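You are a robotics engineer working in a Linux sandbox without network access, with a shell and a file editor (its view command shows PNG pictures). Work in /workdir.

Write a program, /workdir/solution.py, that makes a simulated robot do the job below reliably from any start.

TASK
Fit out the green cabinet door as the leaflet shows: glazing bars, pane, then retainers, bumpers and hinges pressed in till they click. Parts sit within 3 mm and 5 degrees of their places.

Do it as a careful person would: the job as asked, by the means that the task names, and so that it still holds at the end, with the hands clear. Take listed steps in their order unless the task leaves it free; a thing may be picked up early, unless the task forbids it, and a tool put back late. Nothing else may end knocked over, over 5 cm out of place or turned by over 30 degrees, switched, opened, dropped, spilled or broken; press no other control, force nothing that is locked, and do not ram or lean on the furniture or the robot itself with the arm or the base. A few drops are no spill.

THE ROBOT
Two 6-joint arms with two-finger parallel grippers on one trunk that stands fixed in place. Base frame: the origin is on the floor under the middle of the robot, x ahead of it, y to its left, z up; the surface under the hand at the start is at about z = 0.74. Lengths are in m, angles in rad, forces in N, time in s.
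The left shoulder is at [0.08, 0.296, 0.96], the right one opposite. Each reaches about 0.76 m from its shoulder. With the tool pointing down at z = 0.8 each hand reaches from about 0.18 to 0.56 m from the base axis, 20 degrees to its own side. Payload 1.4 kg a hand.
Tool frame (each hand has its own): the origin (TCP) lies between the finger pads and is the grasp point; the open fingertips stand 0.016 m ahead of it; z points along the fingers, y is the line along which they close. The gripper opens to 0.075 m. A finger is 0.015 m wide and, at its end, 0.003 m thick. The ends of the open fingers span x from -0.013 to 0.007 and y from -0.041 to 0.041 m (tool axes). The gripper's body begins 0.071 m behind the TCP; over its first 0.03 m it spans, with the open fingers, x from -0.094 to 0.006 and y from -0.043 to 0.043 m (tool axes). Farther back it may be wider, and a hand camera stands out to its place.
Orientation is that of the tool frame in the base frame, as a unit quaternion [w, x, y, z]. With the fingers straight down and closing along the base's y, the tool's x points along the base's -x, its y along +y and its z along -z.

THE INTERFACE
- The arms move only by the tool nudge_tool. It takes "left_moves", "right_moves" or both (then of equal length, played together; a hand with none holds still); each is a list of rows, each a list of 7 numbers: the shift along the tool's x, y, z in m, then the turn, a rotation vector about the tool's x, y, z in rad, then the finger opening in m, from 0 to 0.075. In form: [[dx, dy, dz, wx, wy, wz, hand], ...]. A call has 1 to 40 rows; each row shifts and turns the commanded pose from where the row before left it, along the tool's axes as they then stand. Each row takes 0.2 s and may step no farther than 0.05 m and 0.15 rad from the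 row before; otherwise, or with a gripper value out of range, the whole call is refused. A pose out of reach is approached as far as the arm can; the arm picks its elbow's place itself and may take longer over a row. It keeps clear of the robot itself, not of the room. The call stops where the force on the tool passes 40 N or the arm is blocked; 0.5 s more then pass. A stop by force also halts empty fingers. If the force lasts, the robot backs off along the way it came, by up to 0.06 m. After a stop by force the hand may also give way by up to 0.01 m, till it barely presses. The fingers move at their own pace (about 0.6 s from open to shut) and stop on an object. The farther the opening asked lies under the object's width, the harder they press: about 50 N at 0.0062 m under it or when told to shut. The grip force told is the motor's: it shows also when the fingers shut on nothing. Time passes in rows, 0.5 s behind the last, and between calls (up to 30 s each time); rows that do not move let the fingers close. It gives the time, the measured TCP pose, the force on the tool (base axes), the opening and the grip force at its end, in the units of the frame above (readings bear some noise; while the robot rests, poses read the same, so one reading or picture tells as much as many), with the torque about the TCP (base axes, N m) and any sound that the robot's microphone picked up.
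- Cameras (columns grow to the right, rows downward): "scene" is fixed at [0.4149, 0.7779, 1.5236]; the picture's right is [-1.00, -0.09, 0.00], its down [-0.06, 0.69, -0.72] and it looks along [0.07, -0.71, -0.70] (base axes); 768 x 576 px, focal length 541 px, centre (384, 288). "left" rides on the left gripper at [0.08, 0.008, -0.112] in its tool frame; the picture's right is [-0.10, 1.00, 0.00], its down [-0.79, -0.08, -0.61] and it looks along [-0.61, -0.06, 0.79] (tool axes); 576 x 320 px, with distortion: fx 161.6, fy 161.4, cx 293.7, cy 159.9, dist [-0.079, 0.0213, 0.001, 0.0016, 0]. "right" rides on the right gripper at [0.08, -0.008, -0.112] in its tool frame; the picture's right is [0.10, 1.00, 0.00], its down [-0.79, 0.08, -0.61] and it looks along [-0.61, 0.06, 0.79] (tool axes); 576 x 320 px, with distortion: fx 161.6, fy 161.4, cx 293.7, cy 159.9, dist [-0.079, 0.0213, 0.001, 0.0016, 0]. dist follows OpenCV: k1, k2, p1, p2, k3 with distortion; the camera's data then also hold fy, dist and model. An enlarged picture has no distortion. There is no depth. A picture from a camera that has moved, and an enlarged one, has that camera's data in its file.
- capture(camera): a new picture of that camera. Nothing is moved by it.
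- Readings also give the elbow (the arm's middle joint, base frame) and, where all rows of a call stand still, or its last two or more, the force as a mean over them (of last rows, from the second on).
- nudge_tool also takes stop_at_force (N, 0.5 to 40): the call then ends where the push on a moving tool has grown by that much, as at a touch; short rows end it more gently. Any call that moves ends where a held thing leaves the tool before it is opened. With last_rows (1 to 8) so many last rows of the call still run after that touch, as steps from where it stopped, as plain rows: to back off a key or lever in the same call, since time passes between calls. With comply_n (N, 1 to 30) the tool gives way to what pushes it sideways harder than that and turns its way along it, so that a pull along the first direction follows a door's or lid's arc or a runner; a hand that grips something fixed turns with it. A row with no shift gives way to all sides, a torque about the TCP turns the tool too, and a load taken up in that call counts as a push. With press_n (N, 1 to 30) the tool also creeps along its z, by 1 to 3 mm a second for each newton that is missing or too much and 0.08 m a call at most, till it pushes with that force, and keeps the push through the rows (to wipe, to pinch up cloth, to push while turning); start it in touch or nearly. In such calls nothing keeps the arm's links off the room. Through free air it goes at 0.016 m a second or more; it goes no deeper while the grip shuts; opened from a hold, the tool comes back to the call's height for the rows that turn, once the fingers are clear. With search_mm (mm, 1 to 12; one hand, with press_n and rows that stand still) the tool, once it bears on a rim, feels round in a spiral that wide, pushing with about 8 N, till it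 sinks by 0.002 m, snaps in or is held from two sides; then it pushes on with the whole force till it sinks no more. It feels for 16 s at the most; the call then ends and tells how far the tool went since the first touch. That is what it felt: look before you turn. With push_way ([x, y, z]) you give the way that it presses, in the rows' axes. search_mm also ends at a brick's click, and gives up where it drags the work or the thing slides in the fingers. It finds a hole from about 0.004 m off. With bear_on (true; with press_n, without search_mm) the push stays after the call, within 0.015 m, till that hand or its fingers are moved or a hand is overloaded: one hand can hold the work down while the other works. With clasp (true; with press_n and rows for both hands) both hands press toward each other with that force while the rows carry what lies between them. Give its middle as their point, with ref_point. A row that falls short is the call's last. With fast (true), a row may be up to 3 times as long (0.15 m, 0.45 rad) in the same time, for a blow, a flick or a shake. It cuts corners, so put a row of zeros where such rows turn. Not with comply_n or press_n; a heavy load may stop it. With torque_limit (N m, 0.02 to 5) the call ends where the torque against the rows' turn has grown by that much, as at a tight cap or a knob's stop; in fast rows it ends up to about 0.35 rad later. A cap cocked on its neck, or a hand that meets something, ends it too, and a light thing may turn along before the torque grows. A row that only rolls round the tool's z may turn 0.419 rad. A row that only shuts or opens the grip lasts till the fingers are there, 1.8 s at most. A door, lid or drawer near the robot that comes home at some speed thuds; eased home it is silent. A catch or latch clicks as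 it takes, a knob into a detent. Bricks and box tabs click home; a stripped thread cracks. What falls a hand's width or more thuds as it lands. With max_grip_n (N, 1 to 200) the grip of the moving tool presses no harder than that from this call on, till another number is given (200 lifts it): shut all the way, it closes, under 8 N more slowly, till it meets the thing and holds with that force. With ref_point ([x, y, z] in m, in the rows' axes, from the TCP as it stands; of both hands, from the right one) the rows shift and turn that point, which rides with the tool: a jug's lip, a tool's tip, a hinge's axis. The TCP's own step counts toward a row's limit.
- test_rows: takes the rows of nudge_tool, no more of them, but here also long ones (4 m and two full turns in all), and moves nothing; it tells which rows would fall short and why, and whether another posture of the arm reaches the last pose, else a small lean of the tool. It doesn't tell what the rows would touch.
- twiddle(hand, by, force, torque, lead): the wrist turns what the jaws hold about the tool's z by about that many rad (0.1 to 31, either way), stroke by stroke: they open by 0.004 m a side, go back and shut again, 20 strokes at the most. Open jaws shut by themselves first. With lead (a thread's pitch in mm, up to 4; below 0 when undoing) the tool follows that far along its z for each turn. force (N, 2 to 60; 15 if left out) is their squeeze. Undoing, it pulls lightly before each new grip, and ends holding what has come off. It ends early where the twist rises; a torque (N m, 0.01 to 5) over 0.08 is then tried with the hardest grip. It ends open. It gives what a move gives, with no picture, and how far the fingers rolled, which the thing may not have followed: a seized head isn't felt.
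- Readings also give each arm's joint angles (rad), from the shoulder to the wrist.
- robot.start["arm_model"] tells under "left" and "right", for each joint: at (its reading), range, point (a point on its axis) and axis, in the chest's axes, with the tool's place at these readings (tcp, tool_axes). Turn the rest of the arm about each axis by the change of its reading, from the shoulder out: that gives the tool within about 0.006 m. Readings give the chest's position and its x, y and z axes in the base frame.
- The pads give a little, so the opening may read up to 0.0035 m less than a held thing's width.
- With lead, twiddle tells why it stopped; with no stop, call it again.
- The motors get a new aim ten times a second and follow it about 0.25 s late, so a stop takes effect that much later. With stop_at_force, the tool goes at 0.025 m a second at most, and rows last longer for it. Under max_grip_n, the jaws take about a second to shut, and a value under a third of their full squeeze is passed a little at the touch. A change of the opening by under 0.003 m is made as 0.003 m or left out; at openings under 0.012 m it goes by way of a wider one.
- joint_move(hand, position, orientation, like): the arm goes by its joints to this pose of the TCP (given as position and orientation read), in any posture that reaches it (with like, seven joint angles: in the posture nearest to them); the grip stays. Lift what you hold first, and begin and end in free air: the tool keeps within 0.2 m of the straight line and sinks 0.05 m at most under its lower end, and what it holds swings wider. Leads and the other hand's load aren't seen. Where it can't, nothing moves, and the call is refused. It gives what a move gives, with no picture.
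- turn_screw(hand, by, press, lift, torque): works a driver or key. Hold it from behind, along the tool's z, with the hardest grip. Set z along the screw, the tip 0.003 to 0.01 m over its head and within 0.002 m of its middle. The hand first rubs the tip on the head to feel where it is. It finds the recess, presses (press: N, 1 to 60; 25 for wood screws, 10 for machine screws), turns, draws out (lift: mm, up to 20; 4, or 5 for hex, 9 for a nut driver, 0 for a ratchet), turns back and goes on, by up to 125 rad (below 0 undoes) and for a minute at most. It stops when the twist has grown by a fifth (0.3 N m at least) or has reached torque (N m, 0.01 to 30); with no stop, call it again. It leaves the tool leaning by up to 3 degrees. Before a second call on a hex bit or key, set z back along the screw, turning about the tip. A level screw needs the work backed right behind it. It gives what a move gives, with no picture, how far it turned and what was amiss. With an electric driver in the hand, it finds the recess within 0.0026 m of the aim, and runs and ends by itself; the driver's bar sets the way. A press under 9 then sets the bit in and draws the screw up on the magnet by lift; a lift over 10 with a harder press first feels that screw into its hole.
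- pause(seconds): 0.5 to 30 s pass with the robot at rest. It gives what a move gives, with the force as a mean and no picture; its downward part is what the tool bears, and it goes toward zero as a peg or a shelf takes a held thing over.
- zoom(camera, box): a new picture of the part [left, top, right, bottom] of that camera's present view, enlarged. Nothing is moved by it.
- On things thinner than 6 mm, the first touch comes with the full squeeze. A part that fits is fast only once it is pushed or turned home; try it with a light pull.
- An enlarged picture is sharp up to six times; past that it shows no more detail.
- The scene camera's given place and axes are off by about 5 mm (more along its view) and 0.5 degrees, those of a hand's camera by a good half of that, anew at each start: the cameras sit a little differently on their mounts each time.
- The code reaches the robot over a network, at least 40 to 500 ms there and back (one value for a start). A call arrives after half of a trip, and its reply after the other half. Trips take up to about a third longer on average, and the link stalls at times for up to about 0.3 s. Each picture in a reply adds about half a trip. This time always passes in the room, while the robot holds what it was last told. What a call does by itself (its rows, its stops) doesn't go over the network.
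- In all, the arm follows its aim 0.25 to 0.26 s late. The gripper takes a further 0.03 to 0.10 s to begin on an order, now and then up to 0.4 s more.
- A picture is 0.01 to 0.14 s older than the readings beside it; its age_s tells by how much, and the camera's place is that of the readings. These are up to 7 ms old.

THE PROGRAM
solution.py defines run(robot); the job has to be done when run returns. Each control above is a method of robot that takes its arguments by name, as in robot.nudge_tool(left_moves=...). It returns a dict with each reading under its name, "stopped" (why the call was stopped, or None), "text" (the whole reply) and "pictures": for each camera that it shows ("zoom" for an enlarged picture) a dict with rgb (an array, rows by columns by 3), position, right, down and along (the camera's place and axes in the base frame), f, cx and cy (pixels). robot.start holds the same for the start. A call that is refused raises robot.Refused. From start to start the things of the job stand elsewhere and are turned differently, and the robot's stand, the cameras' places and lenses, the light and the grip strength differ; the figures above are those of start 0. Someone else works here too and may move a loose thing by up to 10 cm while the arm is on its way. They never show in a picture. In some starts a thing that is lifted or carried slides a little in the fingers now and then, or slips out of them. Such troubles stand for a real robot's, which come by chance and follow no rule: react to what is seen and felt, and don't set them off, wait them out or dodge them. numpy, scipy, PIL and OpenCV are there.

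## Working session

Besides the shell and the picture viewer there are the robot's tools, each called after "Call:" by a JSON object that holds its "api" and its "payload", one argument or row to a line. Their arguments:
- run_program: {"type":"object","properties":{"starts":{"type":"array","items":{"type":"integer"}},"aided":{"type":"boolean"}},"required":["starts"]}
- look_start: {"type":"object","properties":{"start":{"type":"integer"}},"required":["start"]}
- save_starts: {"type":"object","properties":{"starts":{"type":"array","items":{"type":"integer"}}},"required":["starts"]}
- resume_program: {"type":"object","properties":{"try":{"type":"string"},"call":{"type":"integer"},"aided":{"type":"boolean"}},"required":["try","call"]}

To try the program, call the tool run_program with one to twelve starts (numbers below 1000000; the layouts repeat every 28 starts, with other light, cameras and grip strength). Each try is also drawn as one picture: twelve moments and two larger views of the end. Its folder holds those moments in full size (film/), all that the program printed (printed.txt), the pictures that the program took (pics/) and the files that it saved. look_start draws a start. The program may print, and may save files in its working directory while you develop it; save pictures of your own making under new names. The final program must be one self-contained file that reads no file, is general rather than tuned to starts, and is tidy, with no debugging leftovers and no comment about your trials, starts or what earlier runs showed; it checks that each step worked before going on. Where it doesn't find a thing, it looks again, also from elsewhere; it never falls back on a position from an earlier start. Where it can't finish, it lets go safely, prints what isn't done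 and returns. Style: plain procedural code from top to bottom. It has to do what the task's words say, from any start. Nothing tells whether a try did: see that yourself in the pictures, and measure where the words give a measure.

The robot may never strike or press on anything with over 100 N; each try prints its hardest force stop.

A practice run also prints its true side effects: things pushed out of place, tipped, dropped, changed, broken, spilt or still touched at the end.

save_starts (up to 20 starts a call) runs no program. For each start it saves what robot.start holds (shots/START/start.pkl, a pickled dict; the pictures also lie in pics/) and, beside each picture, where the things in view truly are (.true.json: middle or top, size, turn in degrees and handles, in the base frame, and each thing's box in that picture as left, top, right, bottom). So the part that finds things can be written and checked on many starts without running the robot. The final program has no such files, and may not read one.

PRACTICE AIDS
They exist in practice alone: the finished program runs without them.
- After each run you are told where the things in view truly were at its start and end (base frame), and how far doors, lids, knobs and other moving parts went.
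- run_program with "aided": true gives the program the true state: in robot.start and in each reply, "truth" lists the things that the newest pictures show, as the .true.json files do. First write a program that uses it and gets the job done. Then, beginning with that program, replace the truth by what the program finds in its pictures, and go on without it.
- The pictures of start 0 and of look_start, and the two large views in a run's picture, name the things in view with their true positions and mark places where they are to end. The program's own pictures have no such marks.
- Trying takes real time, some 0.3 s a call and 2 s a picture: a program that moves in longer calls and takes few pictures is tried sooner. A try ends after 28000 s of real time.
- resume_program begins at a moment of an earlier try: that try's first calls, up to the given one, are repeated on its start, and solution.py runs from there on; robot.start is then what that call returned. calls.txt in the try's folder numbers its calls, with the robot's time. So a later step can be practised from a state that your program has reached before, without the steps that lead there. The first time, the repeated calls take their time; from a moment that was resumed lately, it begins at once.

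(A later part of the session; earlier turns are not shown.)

```bash
cd /workdir; cat src/f_pick.py src/g_fit.py
```

```text
# ---------------------------------------------------------------- finding and picking up

def part_kind(name, shape, colour, level, rest, yaws, proof, grip, leeway, width, opening, wobble, slides):
    """level: the height of its coloured face; rest: the height at which it waits; proof: the share of its edges that
    must show; grip: where the fingertips go, give or take the leeway; wobble: by how much it may roll, pitch and yaw
    as it is gripped; slides: how it may sink and pitch in the fingers later on."""
    return dict(name=name, shape=shape, colour=colour, level=level * MM, rest=rest * MM, yaws=np.radians(yaws),
                proof=proof, grip=np.array(grip) * MM, leeway=np.array(leeway) * MM, width=width * MM,
                opening=opening * MM, wobble=np.array(wobble) * 1e-3, slides=np.array(slides) * [MM, 1],
                corners=np.vstack([solid['corners'] for solid in shape]))


BAR_SLIDES = [(drop, pitch) for drop in (0, 5) for pitch in (0, 0.12, 0.25)]
KINDS = {kind['name']: kind for kind in (
    part_kind('long bar', LONG_BAR, GREEN, 12, 0, range(0, 180, 3), 0.56, (-70, 0, 2), (5, 2.5, 2.5), 14, 23, (8, 6, 8), BAR_SLIDES),
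    part_kind('short bar', SHORT_BAR, GREEN, 12, 0, range(0, 180, 4), 0.45, (-30, 0, 2), (5, 2.5, 2.5), 14, 23, (8, 6, 8), BAR_SLIDES),
    part_kind('pane', PANE, BLUE, 4, 0, range(0, 180, 10), 0.8, (0, 0, 9), (4, 2.5, 3.5), 3, 24, (8, 6, 8),
              [(drop, 0) for drop in range(0, 24, 4)]),
    part_kind('retainer', RETAINER, WHITE, 20, 6, [0], 0.3, (-2.3, 0, 14), (3.3, 2.5, 2.5), 14, 21, (80, 30, 0.1), [(0, 0), (4, 0)]),
    part_kind('bumper', BUMPER, GREY, 24, 6, [0], 0.3, (-2.3, 0, 13.5), (3.3, 2.5, 2.5), 16, 24, (60, 30, 0.1), [(0, 0), (4, 0)]),
    part_kind('hinge', HINGE, METAL, 13.5, 0, range(0, 360, 12), 0.3, (4, 0, 36), (4, 2.5, 6), 18, 30, (10, 10, 10),
              [(drop, 0) for drop in range(0, 48, 6)]))}
CARRY = 0.1   # how high a part is lifted
CLEAR = 0.16  # the height of the fingertips at which an empty hand may travel
SURVEY_VIEWS = ((0.38, 0.3, 0.97, 0, 8), (0.48, 0.3, 0.97, 0, 18), (0.52, 0.38, 0.97, 10, 22), (0.44, 0.16, 0.98, -20, 15))


def surroundings(hand, fitted):
    """The gripper, the door and the parts fitted to it, as the camera sees them."""
    T = inv(camera(hand))
    return own_bodies(hand) + [(DOOR, T)] + [(shape, T @ place) for shape, place in fitted]


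def over_door(place):
    return abs(place[0, 3]) < 0.13 and abs(place[1, 3]) < 0.18


def facing(hand, kind, place):
    """The same place of a part, with its x as near to the arm's own direction as its symmetry allows."""
    yaw, out = yaw_of(place), outward(hand, place[:3, 3])
    if len(kind['yaws']) == 1:
        yaw = out
    elif kind['name'] != 'hinge' and np.cos(yaw - out) < 0:
        yaw += np.pi
    return flat(*place[:3, 3], yaw)


def sight_part(hand, kind, guess, pictures, fitted, reaches, steps=()):
    """The fit of a resting part near the guess, with its pose in the door's frame."""
    eye = camera(hand)
    spread = [0.008, 0.008, 0.002, 0.005, 0.005, 0.1 if len(kind['yaws']) > 1 else 1e-4]
    riders = [(BLOCK_TOP, np.eye(4))] if kind['rest'] and not over_door(guess) else []
    others = surroundings(hand, fitted)
    fit = match(pictures, kind['shape'], inv(eye) @ guess, spread, others, reaches, riders)
    if fit['weakest'] < kind['proof'] + 0.1:
        fit = search(pictures, kind['shape'], fit, inv(eye) @ guess, spread, others, reaches, steps, riders)
    log('  part', round(fit['share'], 2), fit['count'], (eye @ fit['pose'])[:3, 3] * 1e3, between(guess, eye @ fit['pose']) * 1e3, round(fit['weakest'], 2))  #D
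    return dict(fit, pose=eye @ fit['pose'])


def find(hand, kind, fitted):
    """The place of a loose part of this kind: the nearest one, or after some mishaps another."""
    for view in SURVEY_VIEWS:
        travel(hand, from_base(hand, *view))
        height, width = hand['lens']['rgb'].shape[:2]
        picture = snap(hand, [width / 4, 0, 3 * width / 4, height / 2])
        found = []
        for place, score in candidates(picture, camera(hand), kind['shape'], kind['colour'], kind['level'], kind['yaws'],
                                       own_bodies(hand), 0.002, 6):
            if score > 0.7 and not over_door(place):
                fit = sight_part(hand, kind, raised(place, kind['rest']), [picture], fitted, (8, 5, 3, 2))
                if fit['share'] > 0.65 and fit['count'] >= 10:
                    found.append(fit['pose'])
        if found:
            if kind['colour'] != GREEN:
                found.sort(key=lambda place: np.linalg.norm(place[:2, 3] - foot_of(hand)))
            return found[hand['mishaps'] // 2 % len(found)]
    raise Trouble('no %s was found' % kind['name'])


def grasp_of(kind, place, tilt):
    return leaning(apply(place, kind['grip']), yaw_of(place), tilt)


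def choose_tilt(hand, kind, places):
    """The least lean of the tool with which the arm reaches the part at all these places, or None."""
    for tilt in np.radians(range(29, 70)):
        grasps = [raised(grasp_of(kind, place, tilt), height) for place in places for height in (0, CARRY)]
        if all(solve(hand, grasp, hand['at'], BENT) is not None for grasp in grasps):
            return tilt
    return None


def sight_held(hand, pictures, fitted):
    """Correct the hand's idea of how the part sits in its fingers. A large change needs strong evidence."""
    held = hand['held']
    others = surroundings(dict(hand, held=None), fitted)
    kind, guess = held['kind'], inv(hand['mount']) @ held['grasped']
    shape = [solid for solid in kind['shape'] if solid['look'] != GLASS]
    pivot, wobble = kind['grip'] + 0.005 * UP, kind['wobble']
    fit = slid = match(pictures, shape, guess, spread_about(pivot, [0.001, 0.0007, 0.0005, *wobble]), others, (10, 6, 3, 2))
    if fit['share'] < 0.85:
        loose = spread_about(pivot, [0.003, 0.001, 0.003, *wobble + [0, 0.05 * (kind['colour'] != BLUE), 0]])
        starts = [tipped(guess, pivot, -drop * UP, [0, pitch, 0]) for drop, pitch in kind['slides']]
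        slid = best_of(match(pictures, shape, start, loose, others, (20, 12, 8, 5, 3, 2)) for start in starts)
    log('  held', round(fit['share'], 2), fit['count'], between(guess, fit['pose']) * 1e3, 'slid', round(slid['share'], 2), slid['count'], between(guess, slid['pose']) * 1e3)  #D
    if slid['share'] > max(fit['share'] + 0.1, np.clip(2 * fit['share'], 0.4, 0.85)) and slid['count'] > 1.1 * fit['count'] + 5:
        log('SLID', kind['name'], between(guess, slid['pose']) * 1e3)  #D
        held['pose'] = held['grasped'] = hand['mount'] @ slid['pose']
        if kind['colour'] == GREEN and between(guess, slid['pose'])[2] < -0.003:
            raise Trouble('the %s has slid too far in the fingers' % kind['name'])
    elif fit['share'] > 0.4:
        held['pose'] = hand['mount'] @ fit['pose']


def held_pose(hand):
    return tool(hand) @ hand['held']['pose']


def holding_at(hand, place):
    """The tool's pose that puts the held part at this place."""
    return place @ inv(hand['held']['pose'])


def check_hold(hand):
    kind = hand['held']['kind']
    if not 0.7 * kind['width'] - 0.001 < hand['width'] < kind['width'] + 0.002:
        hand['held'] = None
        raise Trouble('the %s is not in the fingers' % kind['name'])


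def carry(hand, target):
    """Take the held part over a place. The wide pane goes by a spot nearer the robot, to have room to turn."""
    source = hand['held']['source']
    if hand['held']['kind']['name'] == 'pane' and source[0, 3] > -0.03:
        travel(hand, holding_at(hand, flat(-0.04, source[1, 3], CARRY, yaw_of(source))))
    travel(hand, drawn_in(hand, holding_at(hand, raised(target, CARRY))))
    check_hold(hand)


def look_again(hand, kind, place, tilt, height, fitted):
    """Hover over a resting part and tell its place anew."""
    hover(hand, raised(grasp_of(kind, place, tilt), height))
    if over_door(place):
        sight_door(hand, fitted, [whole_view(hand)])
    pictures = [close_up(hand, apply(place, kind['corners']), 12)]
    steps = np.diag([0.008, 0.005, 0.004, 0, 0, 0])[[2, 0, 1]] * (0.5 if height < 0.02 else 1)
    fit = sight_part(hand, kind, place, pictures, fitted, (20, 12, 8, 5, 3)[height < 0.02:], steps)
    if fit['weakest'] < kind['proof']:
        raise Trouble('the %s is no longer where it was' % kind['name'])
    return flat(*fit['pose'][:3, 3], yaw_of(fit['pose']))


def take_hold(hand, kind, place, tilt, fitted):
    """Close in on a resting part, looking twice on the way, and grip it."""
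    log('PICK', hand['name'], kind['name'], place[:3, 3] * 1e3, 'yaw', round(np.degrees(yaw_of(place))), 'tilt', round(np.degrees(tilt)))  #D
    if hand['grip'] != kind['opening']:
        set_grip(hand, kind['opening'])
    travel(hand, raised(grasp_of(kind, place, tilt), CARRY))
    place = look_again(hand, kind, place, tilt, 0.055 if kind['name'] == 'hinge' else 0.035, fitted)
    allowance = np.zeros(3)
    for height, ease in ((0.007, 1), (0.012, 1), (0.012, 1.15), (0.012, 1.4)):
        place = look_again(hand, kind, place, tilt, height, fitted)
        come_down(hand, grasp_of(kind, place @ flat(*allowance), tilt), FINGERTIP, 0.006, 0.0005)
        miss = apply(inv(place) @ tool(hand), FINGERTIP) - kind['grip']
        log('  grasp miss', miss * 1e3)  #D
        if (np.abs(miss) < ease * kind['leeway']).all():
            break
        allowance = np.clip(allowance - 0.5 * miss, -0.003, 0.003)
    else:
        raise Trouble('the fingers would not settle round the %s' % kind['name'])
    local = inv(tool(hand)) @ place
    set_grip(hand, 0.0)
    log('  width', hand['width'], hand['reply'][hand['name'] + '_grip_force'], local[:3, 3] * 1e3)  #D
    pitch = np.arctan2(local[0, 2], local[2, 2])
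    local = pose(rot([0, pitch, 0]), local[:3, 3] * [1, 0, 1])
    hand['held'] = dict(kind=kind, pose=local, grasped=local, source=place, allowance=np.array([-0.0007, 0]))
    check_hold(hand)
    return grasp_of(kind, place, tilt)


def choose_grasp(hand, kind, place, target):
    """Near the robot's body the gripper has no room: it then takes a round part from the side, and a bar farther out."""
    ways = [(kind, place)]
    if len(kind['yaws']) == 1:
        ways += [(kind, place @ flat(0, 0, 0, hand['side'] * turn)) for turn in (0.25, 0.5, 0.75, 1)]
    elif kind['colour'] == GREEN:
        ways += [(dict(kind, grip=kind['grip'] + [0.05, 0, 0]), place)]
    for kind, place in ways:
        tilt = choose_tilt(hand, kind, [place, target])
        if tilt and has_room(hand, [grasp_of(kind, place @ flat(-0.015, 0, height), tilt) for height in (CARRY, -0.01)]):
            return kind, place, tilt
    raise Trouble('the %s is out of reach' % kind['name'])


def pick(hand, kind, place, target, fitted):
    """Lift a part from its place, in a grip with which it can be set on the target."""
    grasp = take_hold(hand, *choose_grasp(hand, kind, facing(hand, kind, place), target), fitted)
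    glide(hand, raised(grasp, 0.03))
    glide(hand, raised(grasp, CARRY), 0.02)
    check_hold(hand)
    corners = apply(held_pose(hand), kind['corners'])
    sight_held(hand, [close_up(hand, np.r_[corners, corners - 0.6 * kind['slides'][-1, 0] * UP], 12)], fitted)
    log('  up', apply(held_pose(hand), centre_of(kind)) * 1e3, round(np.degrees(lean_of(held_pose(hand)))), 'truth', true_part(kind['name'], held_pose(hand)[:3, 3]))  #D
    if held_pose(hand)[2, 3] < CARRY - 0.01:
        rise(hand, CARRY - held_pose(hand)[2, 3])


# ---------------------------------------------------------------- fitting

def misfit(hand, target, points):
    """How far these points of the held part are from their places, along the target's axes."""
    return apply(inv(target) @ held_pose(hand), points) - points


def look_over(hand, target, fitted):
    """Correct the hand's pose by the door, and the held part's pose by what shows of it."""
    check_hold(hand)
    corners = hand['held']['kind']['corners']
    near = np.clip(corners, [-1, -0.035, 0], [0.03, 0.035, 1])
    pictures = [whole_view(hand), close_up(hand, np.r_[apply(held_pose(hand), near), apply(raised(target, 0.012), near)], 6)]
    sight_door(hand, fitted, pictures)
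    sight_held(hand, pictures[1:], fitted)
    log('  at', between(target, held_pose(hand)) * 1e3, 'truth', true_part(hand['held']['kind']['name'], held_pose(hand)[:3, 3]), 'est', apply(held_pose(hand), centre_of(hand['held']['kind'])) * 1e3, round(np.degrees(lean_of(held_pose(hand)))))  #D


def watch(hand, target, points, fitted):
    """The misfit of these points by a new picture."""
    sight_door(hand, fitted, [whole_view(hand)], (0.002, 0.008), (5, 3, 2))
    return misfit(hand, target, points)


def push(hand, target, point, force):
    """The load with which a point of the held part pushes with a force, along the target's axes."""
    return load_for(hand, apply(hand['held']['pose'], point), target[:3, :3] @ force)


def lean(hand, place, load):
    """Ease the held part toward a place against what it touches."""
    q = reach(hand, holding_at(hand, place))
    aim = q + load + (DEAD_BAND + BACKLASH) * np.clip((q - links(hand)) / 0.002, -1, 1)
    if not play(hand, np.linspace(hand['aim'], aim, 7)[1:]):
        raise Trouble('the %s arm was stopped' % hand['name'])
    check_hold(hand)


def land(hand, place, point, fitted, target, above=0.016):
    """Hover over a place, look, and set this point of the held part down on it."""
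    hover(hand, holding_at(hand, raised(place, above)))
    look_over(hand, target, fitted)
    come_down(hand, holding_at(hand, place), apply(hand['held']['pose'], point), above - 0.004, 0.004)


def work_in(hand, target, fitted, point, depth, weight, spots, stance):
    """Rub a point of the held part to and fro under a light weight, from spot to spot, till it has sunk to the depth.

    stance gives the part's place and any further load for the point's height and the number of the rub.
    """
    free = np.abs(spots).max(0) > 0
    spots, spot, way, grade, gentle, level = list(np.array(spots) * MM), None, np.zeros(2), 0, 0.75, np.inf
    for rub in range(20):
        off = watch(hand, target, point, fitted)
        log('  work', grade * way, off * 1e3, true_part(hand['held']['kind']['name'], held_pose(hand)[:3, 3]))  #D
        aside = np.linalg.norm(off[:2] * free)
        if hand['clicked'] or off[2] < depth or aside > 0.01:
            return hand['clicked'] or aside < 0.004
        ahead = 0 if spot is None else way @ (spot - off[:2])
        if off[2] < level - 0.0015:
            grade = 0
        elif ahead > 0 and grade < 1.9:
            grade = max(grade + 0.25, gentle)
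        elif spots:
            spot = -MM * unit(off[:2] * free) if spot is None else spots.pop(0)
            gentle *= 0.6 if ahead < -0.002 else 1
            way, grade = unit((spot - off[:2]) * free), gentle
        else:
            break
        level = off[2]
        place, load = stance(max(level - 0.002, 0), rub if grade else 0)
        lean(hand, place, load + push(hand, target, point, weight * np.r_[grade * way, -1 + 0.6 * max(grade - 1, 0)]))
    return False


def seat_bar(hand, target, fitted):
    """Near end first: draw it against the rebate and slide it into its notch, then swing the far end into its own."""
    kind = hand['held']['kind']
    far = np.array([kind['corners'][:, 0].max(), 0, 0])
    near, spots = -far, [(0, 2), (0, -2.5), (0, 4), (0, -4)]

    def lying(x, near_height, far_height):
        return tipped(target, near, [x, 0, near_height], [0, (near_height - far_height) / (2 * far[0]), 0])

    def near_down(height, rub):
        return lying(-0.001, height, 0.026), push(hand, target, near, [-0.8, 0, 0])

    def far_down(height, rub):
        draw = 2 if rub % 2 and height < 0.013 else -0.7
        return lying(0, 0, height), push(hand, target, near, [draw, 0, -2.2])

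    land(hand, lying(0.004, 0.012, 0.026), near, fitted, target)
    if not (work_in(hand, target, fitted, near, 0.003, 2.2, spots, near_down)
            and work_in(hand, target, fitted, far, 0.003, 0.1 / far[0], spots, far_down)):
        return False
    if kind['name'] == 'long bar':
        # The short bars come down tipped, which shifts their laps outward, so leave this bar on the far side of its play.
        lean(hand, target, push(hand, target, kind['grip'], -UP) + push(hand, target, np.zeros(3), [0, 2.5, 0]))
    lean(hand, target, push(hand, target, kind['grip'], -3 * UP))
    off = watch(hand, target, np.array([near, far, kind['grip']]), fitted)
    log('  seated', *off * 1e3, true_part('bar', target[:3, 3]))  #D
    return off[:2, 2].max() < 0.004 and off[2, 2] < 0.0026


def seat_pane(hand, target, fitted):
    """One corner first: draw it into the rebate's corner, then lower the rest."""
    corners = np.array([[-129, 79, 0], [-129, -79, 0], [129, 79, 0], [129, -79, 0]]) * MM
    inward, tip = np.array([-1, 1, 0]), np.array([-0.04, -0.025, 0])
    land(hand, tipped(target, corners[0], -0.004 * inward, tip), corners[0], fitted, target, 0.025)
    log('  landed', *misfit(hand, target, corners) * 1e3)  #D
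    for force in (0.9, 1.7, 2.4):
        lean(hand, tipped(target, corners[0], 0.001 * inward, tip), push(hand, target, corners[0], force * inward - 1.1 * UP))
        log('  drawn', *misfit(hand, target, corners) * 1e3)  #D
    for turn in (0, 0.015, -0.015, 0):
        load = push(hand, target, corners[0], (2 if turn else 1) * inward) + push(hand, target, np.zeros(3), -2.6 * UP)
        lean(hand, tipped(target, corners[0], 0.001 * inward, [0, 0, turn]), load)
        log('  level', *misfit(hand, target, corners) * 1e3)  #D
    lean(hand, target, push(hand, target, np.zeros(3), -2.6 * UP))
    off = watch(hand, target, corners, fitted)
    log('  seen', *off * 1e3, true_part('pane', target[:3, 3]))  #D
    return off[:, 2].max() < 0.0035


def seat_peg(hand, target, fitted):
    """Lower a retainer, bumper or hinge into its hole, as far as it goes freely."""
    foot, rim = np.zeros(3), TOP * MM - target[2, 3]
    spots = [(2.5, 0), (-2.5, 0), (0, 2), (0, -2), (4.5, 0), (-4.5, 0)]

    def upright(height, rub):
        return target @ flat(0, 0, height, 0.025 * np.sin(rub * np.pi / 2)), 0

    held = hand['held']
    land(hand, target @ flat(*held['allowance'], rim), foot, fitted, target, 0.012)
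    held['allowance'] = np.clip(held['allowance'] - 0.5 * misfit(hand, target, foot)[:2], -0.003, 0.003)
    return work_in(hand, target, fitted, foot, rim / 2, 2, spots, upright)


def press_home(hand, target, fitted):
    """Press the held part down in short pulses of growing force until it clicks."""
    off = watch(hand, target, np.zeros(3), fitted)
    point = apply(hand['held']['pose'], hand['held']['kind']['grip'][2] * UP)
    q, load = reach(hand, raised(tool(hand), -off[2])), load_for(hand, point, -UP)
    per_newton = gap(chain(hand, q)[0], chain(hand, q + load)[0])
    step = min(0.042 / np.linalg.norm(per_newton[:3]), 0.13 / np.linalg.norm(per_newton[3:]))
    for force in (16, 23, 30, 37, 44, 51):
        if hand['clicked']:
            return
        # A soft arm that bears hard for long counts as blocked, so the harder pulses are the quicker ones.
        fast = force > 25
        ramp = np.linspace(1, force, int(force / step / (3 if fast else 1)) + 2)
        if not play(hand, [q + load * f for f in np.r_[ramp, ramp[::-1]]], fast):
            reset_aim(hand, q)
        log('  press', round(force), len(ramp), misfit(hand, target, np.zeros(3)) * 1e3, hand['width'], true_part(hand['held']['kind']['name'], target[:3, 3]))  #D
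        check_hold(hand)


def let_go(hand):
    """Take the load off, open the fingers and rise clear."""
    opening = hand['held']['kind']['opening'] if hand['held'] else max(hand['grip'], 0.03)
    play(hand, [hand['q']])
    hand['held'] = None
    set_grip(hand, opening)
    rise(hand, 0.035)


def put_back(hand):
    """Return the held part to where it was taken from."""
    source = hand['held']['source']
    rise(hand, max(CARRY - held_pose(hand)[2, 3], 0.01))
    carry(hand, source)
    hover(hand, holding_at(hand, raised(source, 0.02)))
    come_down(hand, holding_at(hand, source), FINGERTIP, 0.014, 0.002)
    let_go(hand)


def shows_in_place(hand, kind, target, fitted):
    pictures = [whole_view(hand), close_up(hand, apply(target, kind['corners']), 12)]
    sight_door(hand, fitted + [(kind['shape'], target)], pictures)
    spread = [0.001, 0.001, 0.0005, 0.003, 0.003, 0.01 if len(kind['yaws']) > 1 else 1e-4]
    fit = match(pictures[1:], kind['shape'], inv(camera(hand)) @ target, spread, surroundings(hand, fitted), (5, 3, 2))
    off = between(target, camera(hand) @ fit['pose'])
    log('INSPECT', kind['name'], round(fit['share'], 2), round(fit['weakest'], 2), fit['count'], off * 1e3, true_part(kind['name'], target[:3, 3]))  #D
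    return fit['share'] > 0.45 and np.linalg.norm(off[:3]) < 0.003
```

```bash
cd /workdir; cat src/e_look.py | head -0; cat src/h_run.py; cat dev/dbg.py; cat dev/sum.sh dev/res.sh dev/build.py
```

```text
# ---------------------------------------------------------------- the job

STAGE = flat(-0.105, 0.07, TOP * MM)  # a spot on the door's near rail that both hands reach


def take_turn(hands, name):
    """One hand works at a time, while the other waits at its side."""
    park(hands['right' if name == 'left' else 'left'])
    return hands[name]


def hand_over(hands, kind, fitted):
    """Let the left hand set a part down where the right hand can reach it."""
    hand = take_turn(hands, 'left')
    pick(hand, kind, find(hand, kind, fitted), STAGE, fitted)
    carry(hand, STAGE)
    land(hand, STAGE, np.zeros(3), fitted, STAGE, 0.012)
    lean(hand, STAGE, push(hand, STAGE, np.zeros(3), -UP))
    place = flat(*held_pose(hand)[:2, 3], STAGE[2, 3], yaw_of(held_pose(hand)))
    let_go(hand)
    log('STAGED', place[:3, 3] * 1e3, true_part(kind['name'], place[:3, 3]))  #D
    return place


def stand_clear(hands):
    """Empty the hands and bring them up to a safe height. A part that is not yet fast goes back where it was."""
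    for hand in hands.values():
        if hand['held'] and not hand['clicked']:
            put_back(hand)
        elif hand['grip'] == 0:
            let_go(hand)
        height = apply(tool(hand), FINGERTIP)[2]
        if height < CLEAR - 0.015:
            rise(hand, CLEAR - height)


def put_in(hand, kind, place, target, fitted):
    """Take a part from its place and set it in the door, pressing home those that click."""
    seat = {GREEN: seat_bar, BLUE: seat_pane}.get(kind['colour'], seat_peg)
    target = facing(hand, kind, target)
    pick(hand, kind, find(hand, kind, fitted) if place is None else place, target, fitted)
    carry(hand, target)
    checkpoint('carried%d' % len(fitted), *DBG['hands'].values(), target, fitted)  #D
    for _ in range(8 if seat is seat_peg else 4):
        if seat(hand, target, fitted) or hand['clicked']:
            break
        log('AGAIN')  #D
    else:
        raise Trouble('the %s would not go in' % kind['name'])
    if seat is seat_peg:
        press_home(hand, target, fitted)
    let_go(hand)
    if not shows_in_place(hand, kind, target, fitted) and not hand['clicked']:
        raise Trouble('the %s does not show in its place' % kind['name'])


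def press_again(hands, kind, target, fitted):
    """Grip a part that is in its hole anew, with the hand that stands more upright over it, and press it home."""
    hand = take_turn(hands, 'left' if target[1, 3] > 0.05 else 'right')
    target = facing(hand, kind, target)
    take_hold(hand, *choose_grasp(hand, kind, target, target), fitted)
    press_home(hand, target, fitted)
    let_go(hand)


def fit_part(hands, name, kind, target, fitted):
    """Put a part in and make it fast, trying again after a mishap. False if it is in but has not clicked."""
    for hand in hands.values():
        hand.update(clicked=False, mishaps=0)
    staged, placed, presses = None, False, 0
    for _ in range(10):
        try:
            stand_clear(hands)
            fast = any(hand['clicked'] for hand in hands.values()) or placed and kind['colour'] in (GREEN, BLUE)
            if fast or presses == 3:
                log('DONE', kind['name'], true_part(kind['name'], target[:3, 3]))  #D
                fitted.append((kind['shape'], target))
                checkpoint('done%d' % len(fitted), hands['left'], hands['right'], fitted)  #D
                return fast
            if placed:
                log('PRESS AGAIN')  #D
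                presses += 1
                press_again(hands, kind, target, fitted)
            elif name == 'right' and kind['name'] == 'hinge' and staged is None:
                staged = hand_over(hands, kind, fitted)
            else:
                put_in(take_turn(hands, name), kind, staged, target, fitted)
                placed = True
        except Trouble as trouble:
            log('TROUBLE', trouble, [true_part(kind['name'], np.array(t['centre']) - [0.535, -0.05, 0.74]) for t in DBG.get('truth', []) if kind['name'].split()[-1] in t['name']])  #D
            print('Trying again: %s.' % trouble)
            for hand in hands.values():
                hand['mishaps'] += 1
    raise Trouble('the %s could not be fitted' % kind['name'])


STEPS = ([('left', 'long bar', flat(0, 0, NOTCH * MM, -np.pi / 2))]
         + [('left', 'short bar', flat(0, y * MM, NOTCH * MM)) for y in SHORT_BARS]
         + [('right', 'pane', flat(0, 0, LEDGE * MM, np.pi / 2))]
         + [('left', 'retainer', flat(x * MM, y * MM, 0.012)) for x, y in RETAINER_HOLES]
         + [('left', 'bumper', flat(x * MM, y * MM, 0.0115)) for x, y in BUMPER_HOLES]
         + [(name, 'hinge', flat(x * MM, y * MM, 0.010)) for name, (x, y) in zip(('right', 'left'), CUPS)])


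def run(robot):
    hands = {name: make_hand(robot, name) for name in ('left', 'right')}
    DBG['hands'] = hands  #D
    fitted = []
    try:
        for name in ('right', 'left'):
            get_bearings(take_turn(hands, name))
        for name, part, target in STEPS:
            if not fit_part(hands, name, KINDS[part], target, fitted):
                print('Not done: a %s is in its hole but did not click.' % part)
        log('FINISHED')  #D
    except (Trouble, robot.Refused) as trouble:
        log('CRASH', __import__('traceback').format_exc()[-400:])  #D
        print('Stopped: %s. Not done: %s.' % (trouble, ', '.join(part for _, part, _ in STEPS[len(fitted):])))
    try:
        stand_clear(hands)
        for hand in hands.values():
            park(hand)
    except (Trouble, robot.Refused) as trouble:
        print('The hands are not parked: %s.' % trouble)
import pickle, time, os
np.set_printoptions(precision=1, suppress=True, linewidth=220)
LOGF = open('log.txt' if os.path.exists('.link') else os.devnull, 'a')
DBG = dict(calls=0, pics=[], clock=0, n=0)
def log(*a):
    print(f"{DBG['calls']}/{DBG['clock']:.0f}s", ' '.join(' '.join(str(k).split(' ')).replace('  ', ' ').replace('  ', ' ').replace('[ ', '[') for k in a), file=LOGF, flush=True)
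def note_reply(hand, reply):
    hand['reply'] = reply
    if 'truth' in reply: DBG['truth'] = reply['truth']
    if 'arm_model' in reply: return
    DBG['calls'] += 1; DBG['clock'] = reply['clock']
    extra = [l for l in reply['text'].split('\n') if not l.startswith(('left_', 'right_', 'chest', 'clock', 'left joints', 'right joints', 'stops so far', 'stopped in'))]
    if extra or reply['stopped']: log('  !!', reply['stopped'], extra)
def note_picture(hand, picture, shot):
    DBG['calls'] += 1
    picture['dbg'] = {}; picture['n'] = DBG['calls']
    os.makedirs('my', exist_ok=True)
    pickle.dump(dict(raw=cv2.imencode('.png', shot['rgb'])[1], f=picture['f'], centre=picture['centre'], hand=dump_hand(hand)), open(f"my/{DBG['calls']:04d}.pkl", 'wb'))
    DBG['pics'].append(picture); flush_pics(8)
def dump_hand(hand):
    d = {k: v for k, v in hand.items() if k not in ('robot', 'reply')}
    d['lens'] = dict(d['lens'], rgb=np.broadcast_to(np.uint8(0), d['lens']['rgb'].shape[:2] + (0,)))
    return d
def draw(picture, k=1.5):
    im = cv2.resize(np.clip(picture['rgb'], 0, 255).astype(np.uint8)[..., ::-1], None, fx=k, fy=k, interpolation=cv2.INTER_CUBIC)
    for d in picture['dbg'].values():
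        for u, v, ok in zip(*d):
            cv2.circle(im, tuple(np.round(((u + .5) * k - .5) * 8).astype(int)), 7, (0, 255, 0) if ok and np.linalg.norm(u - v) < 1.5 else (0, 0, 255), -1, cv2.LINE_AA, 3)
    return im
def flush_pics(keep=0):
    while len(DBG['pics']) > keep:
        p = DBG['pics'].pop(0); cv2.imwrite(f"my/{p['n']:04d}.jpg", draw(p), [cv2.IMWRITE_JPEG_QUALITY, 88])
def load_pic(path):
    d = pickle.load(open(path, 'rb'))
    return dict(rgb=(cv2.imdecode(d['raw'], 1) * d['hand']['gain']).astype(np.float32), f=d['f'], centre=d['centre'], dbg={}), d['hand']


def checkpoint(tag, *state):
    pickle.dump((DBG['calls'], [dump_hand(s) if isinstance(s, dict) and 'robot' in s else s for s in state]), open(f'ck_{tag}.pkl', 'wb'))
    log('CHECKPOINT', tag, DBG['calls'])
def restore(robot, path):
    DBG['calls'], state = pickle.load(open(path, 'rb'))
    for s in state:
        if isinstance(s, dict) and 'mount' in s:
            s['robot'] = robot
            if s['held']: s['held']['kind'] = KINDS[s['held']['kind']['name']]; s['held'].setdefault('grasped', s['held']['pose'])
    return state
def true_part(name, near):
    things = [t for t in DBG.get('truth', []) if name.split()[-1] in t['name']]
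    if not things: return None
    t = min(things, key=lambda t: np.linalg.norm(np.array(t['centre']) - [0.535, -0.05, 0.74] - near))
    return '%.0f %.0f %.0f y%.0f t%.0f' % (*(np.array(t['centre']) - [0.535, -0.05, 0.74]) * 1e3, t['yaw'], t['tilt'])
def find_checkpoint(robot, run):
    import glob
    best = None
    for f in glob.glob(f'/workdir/runs/{run:03d}_start*/ck_*.pkl'):
        for s in pickle.load(open(f, 'rb'))[1]:
            if isinstance(s, dict) and 'mount' in s:
                d = np.abs(np.array(robot.start[s['name'] + '_joint angles'])[JOINTS] - s['q']).max()
                if best is None or d < best[0]: best = (d, f)
                break
    log('restore', best)
    return restore(robot, best[1])
def centre_of(kind):
    c = kind['corners']; return (c.min(0) + c.max(0)) / 2
#!/bin/bash
# usage: sum.sh RUN [pattern]
for d in $(ls -d /workdir/runs/$(printf %03d $1)_* | sort -V); do echo "== $(basename $d) $(tail -1 $d/log.txt | cut -d' ' -f1)"; grep "${2:-DONE\|TROUBLE\|AGAIN\|CRASH\|SLID\|Error\|!! [^N]}" $d/log.txt | cut -c1-${3:-130}; done
#!/bin/bash
# usage: res.sh RUN MORE   -> solution.py that resumes from a checkpoint of RUN and does MORE further steps
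echo "RUN, MORE = $1, $2" > /tmp/par.py; cd /workdir; python3 dev/build.py dev dev/e18.py /tmp/par.py
import sys, glob, re
mode = sys.argv[1]
files = sorted(glob.glob('/workdir/src/*.py'))
parts = [open(f).read() for f in files]
if mode == 'final':
    text = ''.join(l for l in ''.join(parts).splitlines(True) if not l.rstrip().endswith('#D'))
    open('/workdir/solution.py', 'w').write(text.rstrip() + '\n')
else:
    text = parts[0] + open('/workdir/dev/dbg.py').read() + ''.join(parts[1:])
    open('/workdir/dev/lib.py', 'w').write(text)
    if mode != 'lib':
        text += ''.join(open(f).read() for f in sys.argv[2:])
        text += '''
_run = run
def run(robot):
    try:
        _run(robot)
    finally:
        flush_pics()
'''
        open('/workdir/solution.py', 'w').write(text)
compile(text, 'solution.py', 'exec')
print(len(text.splitlines()), 'lines')
```

```bash
cd /workdir; grep -n "" runs/031_start37/log.txt | grep -v "door \|res " | tail -32 | cut -c1-200; tail -12 runs/031_start37/calls.txt | cut -c1-160
```

```text
428:622/1011s  at [-4.6 0.1 21.1 3.8 27.8 -2.1] truth 103 -109 70 y-90 t1 est [103.5 -110. 70.8] 2
430:625/1017s  work [0. 0.] [0.8 0.6 12.8] 108 -109 61 y-90 t0
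432:627/1019s  work [0. 0.] [-0.9 -0.5 3.1] 106 -110 52 y-90 t0
434:629/1024s  press 16 5 [0. -0.4 2.3] 0.0173 107 -109 52 y-90 t0
435:630/1027s  press 23 6 [-0.1 -0.5 1.8] 0.0173 107 -109 52 y-90 t0
436:631/1029s  !! stopped in row 6 (right hand): the arm was blocked; the commanded pose is now the measured one []
437:632/1030s  press 30 3 [0.2 -0.5 1.8] 0.0173 107 -109 52 y-90 t0
438:633/1032s  !! stopped in row 6 (right hand): the arm was blocked; the commanded pose is now the measured one ['heard: snap']
439:634/1033s  press 37 4 [0.5 -0.8 0.6] 0.0173 106 -109 50 y-90 t0
441:639/1037s INSPECT hinge 1.0 0.97 104 [1.2 -0.3 0.6 0. 0.4 1.6] 106 -109 50 y-90 t0
442:640/1040s DONE hinge 106 -109 50 y-90 t0
443:640/1040s CHECKPOINT done11 640
444:649/1058s  travel lead [12.5 -27.3 7. 15.9 2.3 2.8]
445:650/1058s TROUBLE no hinge was found ['187 289 17 y-94 t94', '106 -109 50 y-90 t0']
446:658/1072s TROUBLE no hinge was found ['187 289 17 y-94 t94', '106 -109 50 y-90 t0']
447:666/1085s TROUBLE no hinge was found ['187 289 17 y-94 t94', '106 -109 50 y-90 t0']
448:674/1098s TROUBLE no hinge was found ['187 289 17 y-94 t94', '106 -109 50 y-90 t0']
449:682/1112s TROUBLE no hinge was found ['187 289 17 y-94 t94', '106 -109 50 y-90 t0']
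450:690/1125s TROUBLE no hinge was found ['187 289 17 y-94 t94', '106 -109 50 y-90 t0']
451:698/1139s TROUBLE no hinge was found ['187 289 17 y-94 t94', '106 -109 50 y-90 t0']
452:706/1153s TROUBLE no hinge was found ['187 289 17 y-94 t94', '106 -109 50 y-90 t0']
453:714/1166s TROUBLE no hinge was found ['187 289 17 y-94 t94', '106 -109 50 y-90 t0']
454:722/1179s TROUBLE no hinge was found ['187 289 17 y-94 t94', '106 -109 50 y-90 t0']
455:722/1179s CRASH Traceback (most recent call last):
456: File "solution.py", line 1431, in run
457: if not fit_part(hands, name, KINDS[part], target, fitted):
458:   ~~~~~~~~^^^^^^^^^^^^^^^^^^^^^^^^^^^^^^^^^^^^^^^^^^
459: File "solution.py", line 1412, in fit_part
460: raise Trouble('the %s could not be fitted' % kind['name'])
461:<run_path>.Trouble: the hinge could not be fitted
462:
463:723/1184s  travel lead [-12. -20.2 9.5 6.7 -13.8 -15.1]
712 1162.3 s zoom
713 1166.0 s nudge_tool
714 1166.3 s zoom
715 1169.4 s nudge_tool
716 1169.7 s zoom
717 1172.3 s nudge_tool
718 1172.6 s zoom
719 1175.2 s nudge_tool
720 1175.5 s zoom
721 1179.1 s nudge_tool
722 1179.5 s zoom
723 1183.5 s nudge_tool
```

```bash
cd /workdir; awk -F/ '$1>=215 && $1<=330' runs/031_start38/log.txt | grep -v "door \|res " | cut -c1-170 | head -70; for s in 33 46; do grep "DONE bumper" runs/031_start$s/log.txt; done
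```

```text
215/280s  work [0. 1.5] [0.7 0.6 12.3] 0 43 18 y-90 t4
217/282s  work [0. 1.7] [0.7 0.7 12.2] 0 43 18 y-90 t4
219/284s  work [0. 2.] [0.7 0.8 12.1] 0 43 18 y-90 t4
221/286s  work [-0. 0.7] [0.7 0.8 11.7] 0 43 17 y-90 t4
223/289s  work [-0. 1.] [0.7 0.9 11.5] 0 43 17 y-90 t4
225/291s  work [-0. 1.2] [0.7 0.8 11.3] 0 43 17 y-90 t4
227/293s  work [-0. 1.5] [0.7 0.8 11.1] 0 43 17 y-90 t5
229/295s  work [-0. 1.7] [0.7 0.9 11.1] 0 43 17 y-90 t5
231/297s  work [-0. 2.] [0.7 1. 11. ] 0 43 17 y-90 t5
233/299s  work [-0. -0.7] [0.6 0.8 10.9] 0 43 17 y-90 t4
235/301s  work [-0. -1.] [0.7 0.6 10.7] 0 43 17 y-90 t5
237/304s  work [-0. -1.2] [0.6 0.4 10.4] 0 43 17 y-90 t5
238/306s AGAIN
242/308s  held 0.91 106 [-0.9 -0.3 -0.2 -1. -0.1 2.5] slid 0.91 106 [-0.9 -0.3 -0.2 -1. -0.1 2.5]
242/308s  at [2.3 -0.7 34.4 -8.4 -83.2 1.7] truth 1 42 47 y-90 t6 est [1.8 40.4 45.4] 5
247/316s  work [0. 0.] [5.9 -2.5 11.9] 4 40 31 y-90 t6
249/318s  work [0. 0.] [5.4 -2.5 11.9] 4 40 33 y-90 t8
251/320s  work [-0. 0.7] [4.8 -2.2 11.9] 3 41 33 y-90 t8
253/322s  work [-0. 1.] [-0.5 0.2 9.7] -2 43 30 y-90 t7
255/325s  work [-0. 0.] [0.4 -0. 3.1] -1 43 25 y-89 t8
257/327s  work [-0. 0.] [0.9 -0.1 -0.3] -2 42 24 y-90 t10
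258/327s  work [0. 0.] [-1.2 -0.1 25.3] -2 42 24 y-90 t10
260/329s  work [0. 0.] [-1.1 0.1 23.5] -2 43 23 y-90 t9
262/331s  work [0. 0.] [-0.9 -0.1 21.8] -1 42 22 y-90 t8
264/333s  work [0. 0.] [-0.8 0.1 19.9] -1 43 21 y-90 t8
266/335s  work [0. 0.] [-0.8 -0.1 18.3] -1 42 21 y-90 t7
268/338s  work [0. 0.] [-0.7 -0.3 16.9] -1 42 20 y-90 t7
270/340s  work [0. 0.7] [-0.6 1. 14.9] -1 43 19 y-89 t6
272/342s  work [0. 0.] [-0.6 -0.5 11.9] -1 42 17 y-90 t5
274/344s  work [0. 0.] [-0.7 -0.5 10.9] -1 42 17 y-90 t4
276/346s  work [0. 0.7] [-0.7 -0.4 10. ] -1 42 17 y-90 t4
278/348s  work [0. 1.] [-0.6 -0.5 9.5] -1 42 17 y-90 t3
280/350s  work [0. 1.2] [-0.4 -0.3 9.2] -1 42 17 y-90 t3
282/352s  work [0. 1.5] [0.2 -0.3 9.1] 0 42 17 y-90 t3
284/354s  work [0. 1.7] [0.2 -0.3 9.1] 0 42 17 y-90 t3
286/357s  work [0. 2.] [0.2 -0.2 9.2] 0 42 17 y-90 t3
288/359s  work [-0. 0.7] [0.2 -0.2 9.2] 0 42 17 y-90 t3
290/361s  work [-0. 1.] [0.2 -0.2 9.2] 0 42 17 y-90 t3
292/363s  work [-0. 1.2] [0.2 -0.2 9.1] 0 42 17 y-90 t3
294/365s  work [-0. 1.5] [0.2 -0.2 9.1] 0 42 17 y-90 t3
296/367s  work [-0. 1.7] [0.2 -0.2 9.2] 0 42 17 y-90 t3
297/369s AGAIN
301/372s  held 0.92 108 [-0.7 -0.2 -0. 0.2 1.7 1.3] slid 0.92 108 [-0.7 -0.2 -0. 0.2 1.7 1.3]
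301/372s  at [2.8 1.9 33.3 1.3 -79.6 3.8] truth 2 44 45 y-90 t5 est [2.4 42.9 44.3] 5
305/379s  work [0. 0.] [6.9 -2.7 11.8] 5 40 31 y-90 t6
307/381s  work [0. 0.] [6.2 -2.6 11.7] 4 40 33 y-90 t8
309/383s  work [-0. 0.7] [0.2 0.2 8.7] -1 43 29 y-89 t6
311/385s  work [-0. 0.] [0.6 0.1 1.7] -1 43 23 y-90 t7
312/385s  work [0. 0.] [-0.6 0.2 21.4] -1 43 23 y-90 t7
314/388s  work [0. 0.] [-0.6 0.7 19.7] -1 43 21 y-90 t7
316/390s  work [0. 0.] [-0.6 -0.5 18. ] -1 42 20 y-90 t7
318/392s  work [0. 0.] [-0.5 -0. 15.7] -1 42 19 y-90 t6
320/394s  work [0. 0.] [-0.5 -0.1 14. ] -1 42 18 y-90 t5
322/396s  work [0. 0.] [-0.5 -0.2 12.2] -1 42 17 y-90 t5
324/398s  work [0. 0.] [-0.5 -0.1 11.9] -1 42 17 y-90 t4
326/400s  work [0. 0.7] [-0.5 -0. 11.8] -1 42 18 y-90 t4
328/402s  work [0. 1.] [0.2 0.4 11.6] -1 43 18 y-90 t4
330/404s  work [0. 1.2] [0.3 0.5 11.3] 0 43 18 y-90 t4
542/870s DONE bumper -104 -155 23 y-124 t0
588/941s DONE bumper -104 155 23 y-102 t0
549/747s DONE bumper -106 -154 23 y-166 t0
600/811s DONE bumper -106 156 23 y-139 t0
```

```bash
cd /workdir; awk -F/ '$1>=540 && $1<=600' runs/031_start37/log.txt | grep -v "door \|res " | cut -c1-220 | head -40
```

```text
540/877s DONE bumper -106 156 23 y-112 t0
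540/877s CHECKPOINT done10 540
545/884s  part 1.0 26 [156.5 428.1 0.1] [0.5 1. 0.1 -0.1 -0.1 49.9] 0.92
545/884s  part 1.0 17 [94.7 310.8 0.1] [1.1 -0.4 0.1 -0.1 -0.1 68.8] 0.87
546/884s PICK left hinge [94.7 310.8 0.1] yaw -8 tilt 31
551/893s  part 0.98 98 [98.1 311.6 -0.5] [3.3 1.3 -0.6 0. 1.6 14.1] 0.94
553/896s  part 0.98 120 [97.8 311. -1. ] [-0.2 -0.6 -0.5 -0.3 2.5 -0.4] 0.96
557/903s  grasp miss [2.8 1. 4.4]
558/904s  width 0.0173 59.3 [33. -1. 46.4]
560/908s  !! stopped in row 5 (left hand): the held thing left the tool; the commanded pose is now the measured one []
560/908s TROUBLE a part slipped out of the left hand ['187 293 18 y-94 t92', '161 426 40 y-110 t0']
568/920s  part 1.0 18 [155.7 430.9 0. ] [-0.2 2.2 0. -0.1 -0.1 49.2] 0.88
569/920s PICK left hinge [155.7 430.9 0. ] yaw -21 tilt 50
571/927s  hover [-1.6 2.2 -13.8 7.4 0.7 -2.3]
572/927s  part 0.98 122 [160.1 429.7 -2.1] [4.5 0.5 -2.1 0.3 3. 17.3] 0.96
573/930s  hover [0.9 -0.1 11.2 -12.8 2.2 -0.5]
574/930s  part 0.99 143 [160.2 429.5 -2.6] [0.1 -0.2 -0.5 0.9 4.4 -3.5] 0.95
577/936s  grasp miss [2. 0.9 2.8]
578/937s  width 0.0173 59.2 [39.7 -0.9 35.6]
581/940s  held 0.84 97 [-0.5 -0.9 0.2 -11.6 6.7 2.6] slid 0.82 94 [-1.6 -1. 0.6 -12.6 18.6 4.8]
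581/940s  up [153.5 429.6 126.7] 2 truth 154 425 127 y-110 t3
587/952s  held 0.44 69 [-0.8 -0.8 0.4 -5.2 5.2 0.2] slid 0.42 66 [-2. -0.8 0.8 -4.2 9.2 1.6]
587/952s  at [-3.4 2.5 5.5 19.7 9.9 -0.4] truth -109 74 66 y-90 t1 est [-108.3 71.7 67.2] 1
596/969s STAGED [-103.9 68.1 22. ] -104 70 62 y-90 t0
600/976s PICK right hinge [-103.9 68.1 22. ] yaw 0 tilt 37
```

```bash
cd /workdir; awk -F/ '$1>=330 && $1<=760' runs/031_start38/log.txt | grep "AGAIN\|TROUBLE\|PICK\|  at \|seated\|DONE\|width" | cut -c1-170 | head -70; awk -F/ '$1>=930 && $1<=960' runs/031_start38/log.txt | grep -v "door " | cut -c1-200
```

```text
351/428s AGAIN
355/431s  at [0.4 1.4 32.5 -4.8 -80.5 -4.9] truth -1 44 45 y-90 t6 est [-0.1 42.4 43.5] 5
403/484s AGAIN
403/484s TROUBLE the short bar would not go in ['0 1 11 y-90 t0', '3 43 30 y-90 t14', '-1 -40 11 y-90 t0']
421/510s PICK left short bar [72.3 289.1 -0.2] yaw -3 tilt 29
431/525s  width 0.0129 60.1 [-17.6 -0.7 32.2]
439/534s  at [3.6 1.1 32.5 7.6 -63.9 -9.3] truth 3 43 45 y-90 t5 est [3.2 42.1 43.4] 4
494/595s AGAIN
498/598s  at [-0.2 2.9 33. -0.1 -80.7 1.7] truth -1 45 46 y-89 t6 est [-0.6 43.9 44. ] 5
558/664s AGAIN
562/667s  at [4. -1.7 33.6 -14.3 -84.3 -2. ] truth 5 41 47 y-90 t8 est [3.5 39.4 44.5] 5
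608/719s AGAIN
612/722s  at [4.5 -1.4 37.2 -11.3 -88.3 -6.1] truth 5 41 51 y-90 t8 est [4. 39.7 48.2] 5
659/776s AGAIN
659/776s TROUBLE the short bar would not go in ['0 0 11 y-90 t0', '1 42 24 y-89 t9', '-1 -40 11 y-90 t0']
674/798s PICK left short bar [74.8 289.3 -0.1] yaw -2 tilt 29
681/809s  width 0.0129 59.6 [-20.1 0.3 32.3]
689/818s  at [3.7 1.3 33.4 1.2 -83.9 -7.1] truth 2 43 44 y-90 t5 est [3.2 42.3 44.4] 5
711/844s  seated [-0.6 -0.8 1.3] [-0.6 -1.1 0.8] [-0.6 -0.9 1.1] -1 41 12 y-90 t1
717/851s DONE short bar -1 42 11 y-90 t0
722/858s PICK right pane [-70.2 -360.5 1.2] yaw -1 tilt 29
734/875s  width 0.0026 59.8 [10.2 0.7 22.6]
742/885s  at [-0.5 3.5 19.2 -12.8 -4.6 1.3] truth -4 1 53 y90 t1 est [-3.7 -0.6 53.2] 1
934/1157s  part 1.0 101 [-114.4 422.9 6. ] [-1.3 1.8 0.2 0.6 0.2 -0. ] 0.98
936/1159s  part 0.97 110 [-114.1 422.  6.5] [0.2 -0.9 0.4 0.6 0.1 0. ] 0.93
940/1165s  grasp miss [1.5 1.4 -0.3]
941/1166s  width 0.0148 60.0 [13.6 -1.4 26.4]
944/1169s  held 0.71 52 [1.8 -0.7 0.9 -46.1 -35.4 -0.2] slid 1.0 71 [1.8 -0.5 1.3 -16.6 -125.2 -0. ]
944/1169s SLID bumper [1.8 -0.5 1.3 -16.6 -125.2 -0. ]
944/1169s  up [-116.1 421.4 118.3] 7 truth -116 420 118 y-102 t5
946/1176s CHECKPOINT carried8 946
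946/1176s TROUBLE a pose is out of reach ['-135 -112 122 y-167 t2', '-63 408 17 y-107 t0']
957/1198s  part 0.98 42 [-113.9 424.  5.8] [-0.8 0.4 -0.2 -0. -0. 0. ] 0.92
957/1198s  part 1.0 36 [-64.9 409. 5.9] [0.2 -0.6 -0.1 -0. -0. 0. ] 0.95
958/1198s PICK left bumper [-113.9 424.  5.8] yaw 12 tilt 38
```

```bash
cd /workdir; cat dev/rubs.py; python3 dev/rubs.py 30,31 "short bar" 2>&1 | cut -c1-210 | head -70
```

```text
import re,glob,sys
# heights seen during each seating attempt
pat=sys.argv[2]
for r in sys.argv[1].split(','):
  for f in sorted(glob.glob('/workdir/runs/%03d_*/log.txt'%int(r))):
    out=[]; kind=''
    for l in open(f):
        if 'PICK' in l: kind=' '.join(l.split('PICK')[1].split('[')[0].split())
        if pat not in kind: continue
        if ' at [' in l: out.append([])
        if ' work ' in l and out: out[-1].append(float(re.findall(r'\[([^\]]*)\]',l)[1].split()[2]))
    def brief(h):
        if 'bar' not in pat: return str(len(h))
        k=next((i for i in range(1,len(h)) if h[i-1]<3),len(h))
        return '%d+%d+%d'%(k,sum(x>11.6 for x in h[k:]),sum(8<x<=11.6 for x in h[k:]))
    print(f[14:25],*map(brief,out),end=' | ')
030_start1/ 2+3+4 6+6+1 | 030_start12 5+6+2 5+5+1 | 030_start14 7+4+3 5+5+1 | 030_start16 7+6+1 5+11+9 6+6+7 | 030_start17 7+11+2 8+6+1 | 030_start19 5+3+1 5+7+1 | 030_start2/ 5+5+1 2+4+2 | 030_start4/ 5+5+1 6+
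```

```bash
cd /workdir; python3 dev/rubs.py 27,28,29,30,31 "short bar" 2>&1 | fold -w 220; cat dev/e18.py; grep CHECKPOINT runs/031_start38/log.txt | head -4
```

```text
027_start0/ 2+4+1 6+7+2 | 027_start1/ 5+7+17 4+4+3 8+5+2 | 027_start11 6+9+15 2+4+1 6+9+2 | 027_start12 4+6+1 4+6+1 | 027_start14 4+6+1 5+6+1 | 027_start15 5+4+1 5+5+2 | 027_start16 5+7+17 4+9+15 5+12+4 5+8+16 6+6+1 | 02
7_start17 6+4+2 5+6+4 | 027_start18 4+3+2 5+3+2 | 027_start19 4+7+17 5+3+1 2+3+1 | 028_start17 | 029_start18 | 030_start1/ 2+3+4 6+6+1 | 030_start12 5+6+2 5+5+1 | 030_start14 7+4+3 5+5+1 | 030_start16 7+6+1 5+11+9 6+6+7 
| 030_start17 7+11+2 8+6+1 | 030_start19 5+3+1 5+7+1 | 030_start2/ 5+5+1 2+4+2 | 030_start4/ 5+5+1 6+5+15 4+9+2 | 031_start31 4+5+3 6+5+3 | 031_start33 6+7+12 6+10+4 5+5+1 | 031_start34 6+6+3 7+4+2 | 031_start35 2+2+2 2+
13+7 6+6+9 | 031_start36 5+4+1 5+4+1 | 031_start37 5+5+1 7+8+2 | 031_start38 5+7+2 5+12+8 6+8+12 4+8+12 3+20+0 6+5+15 8+3+3 2+5+10 2+20+0 2+4+1 | 031_start39 2+20+0 6+4+1 6+4+1 | 031_start41 4+6+1 6+6+2 | 031_start43 4+3
+1 7+5+1 | 031_start45 6+6+3 7+6+1 | 031_start46 18+0+0 2+7+10 5+6+2 | 

def run(robot):
    state = find_checkpoint(robot, RUN)
    hands = DBG['hands'] = dict(left=state[0], right=state[1])
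    for hand in hands.values():
        hand.setdefault('mishaps', 0); hand['held'] and hand['held'].setdefault('allowance', np.zeros(2)); hand.setdefault('clicked', False)
    fitted = state[-1]
    if len(state) == 4:
        hand = [h for h in hands.values() if h['held']][0]
        kind, target = hand['held']['kind'], state[2]
        seat = {GREEN: seat_bar, BLUE: seat_pane}.get(kind['colour'], seat_peg)
        for _ in range(4):
            if seat(hand, target, fitted) or hand['clicked']:
                break
            log('AGAIN')
        if seat is seat_peg:
            press_home(hand, target, fitted)
        let_go(hand)
        shows_in_place(hand, kind, target, fitted)
        fitted.append((kind['shape'], target))
    for name, part, target in STEPS[len(fitted):][:MORE]:
        fit_part(hands, name, KINDS[part], target, fitted)
    stand_clear(hands)
68/101s CHECKPOINT carried0 68
101/138s CHECKPOINT done1 101
120/170s CHECKPOINT carried1 120
164/218s CHECKPOINT done2 164
```

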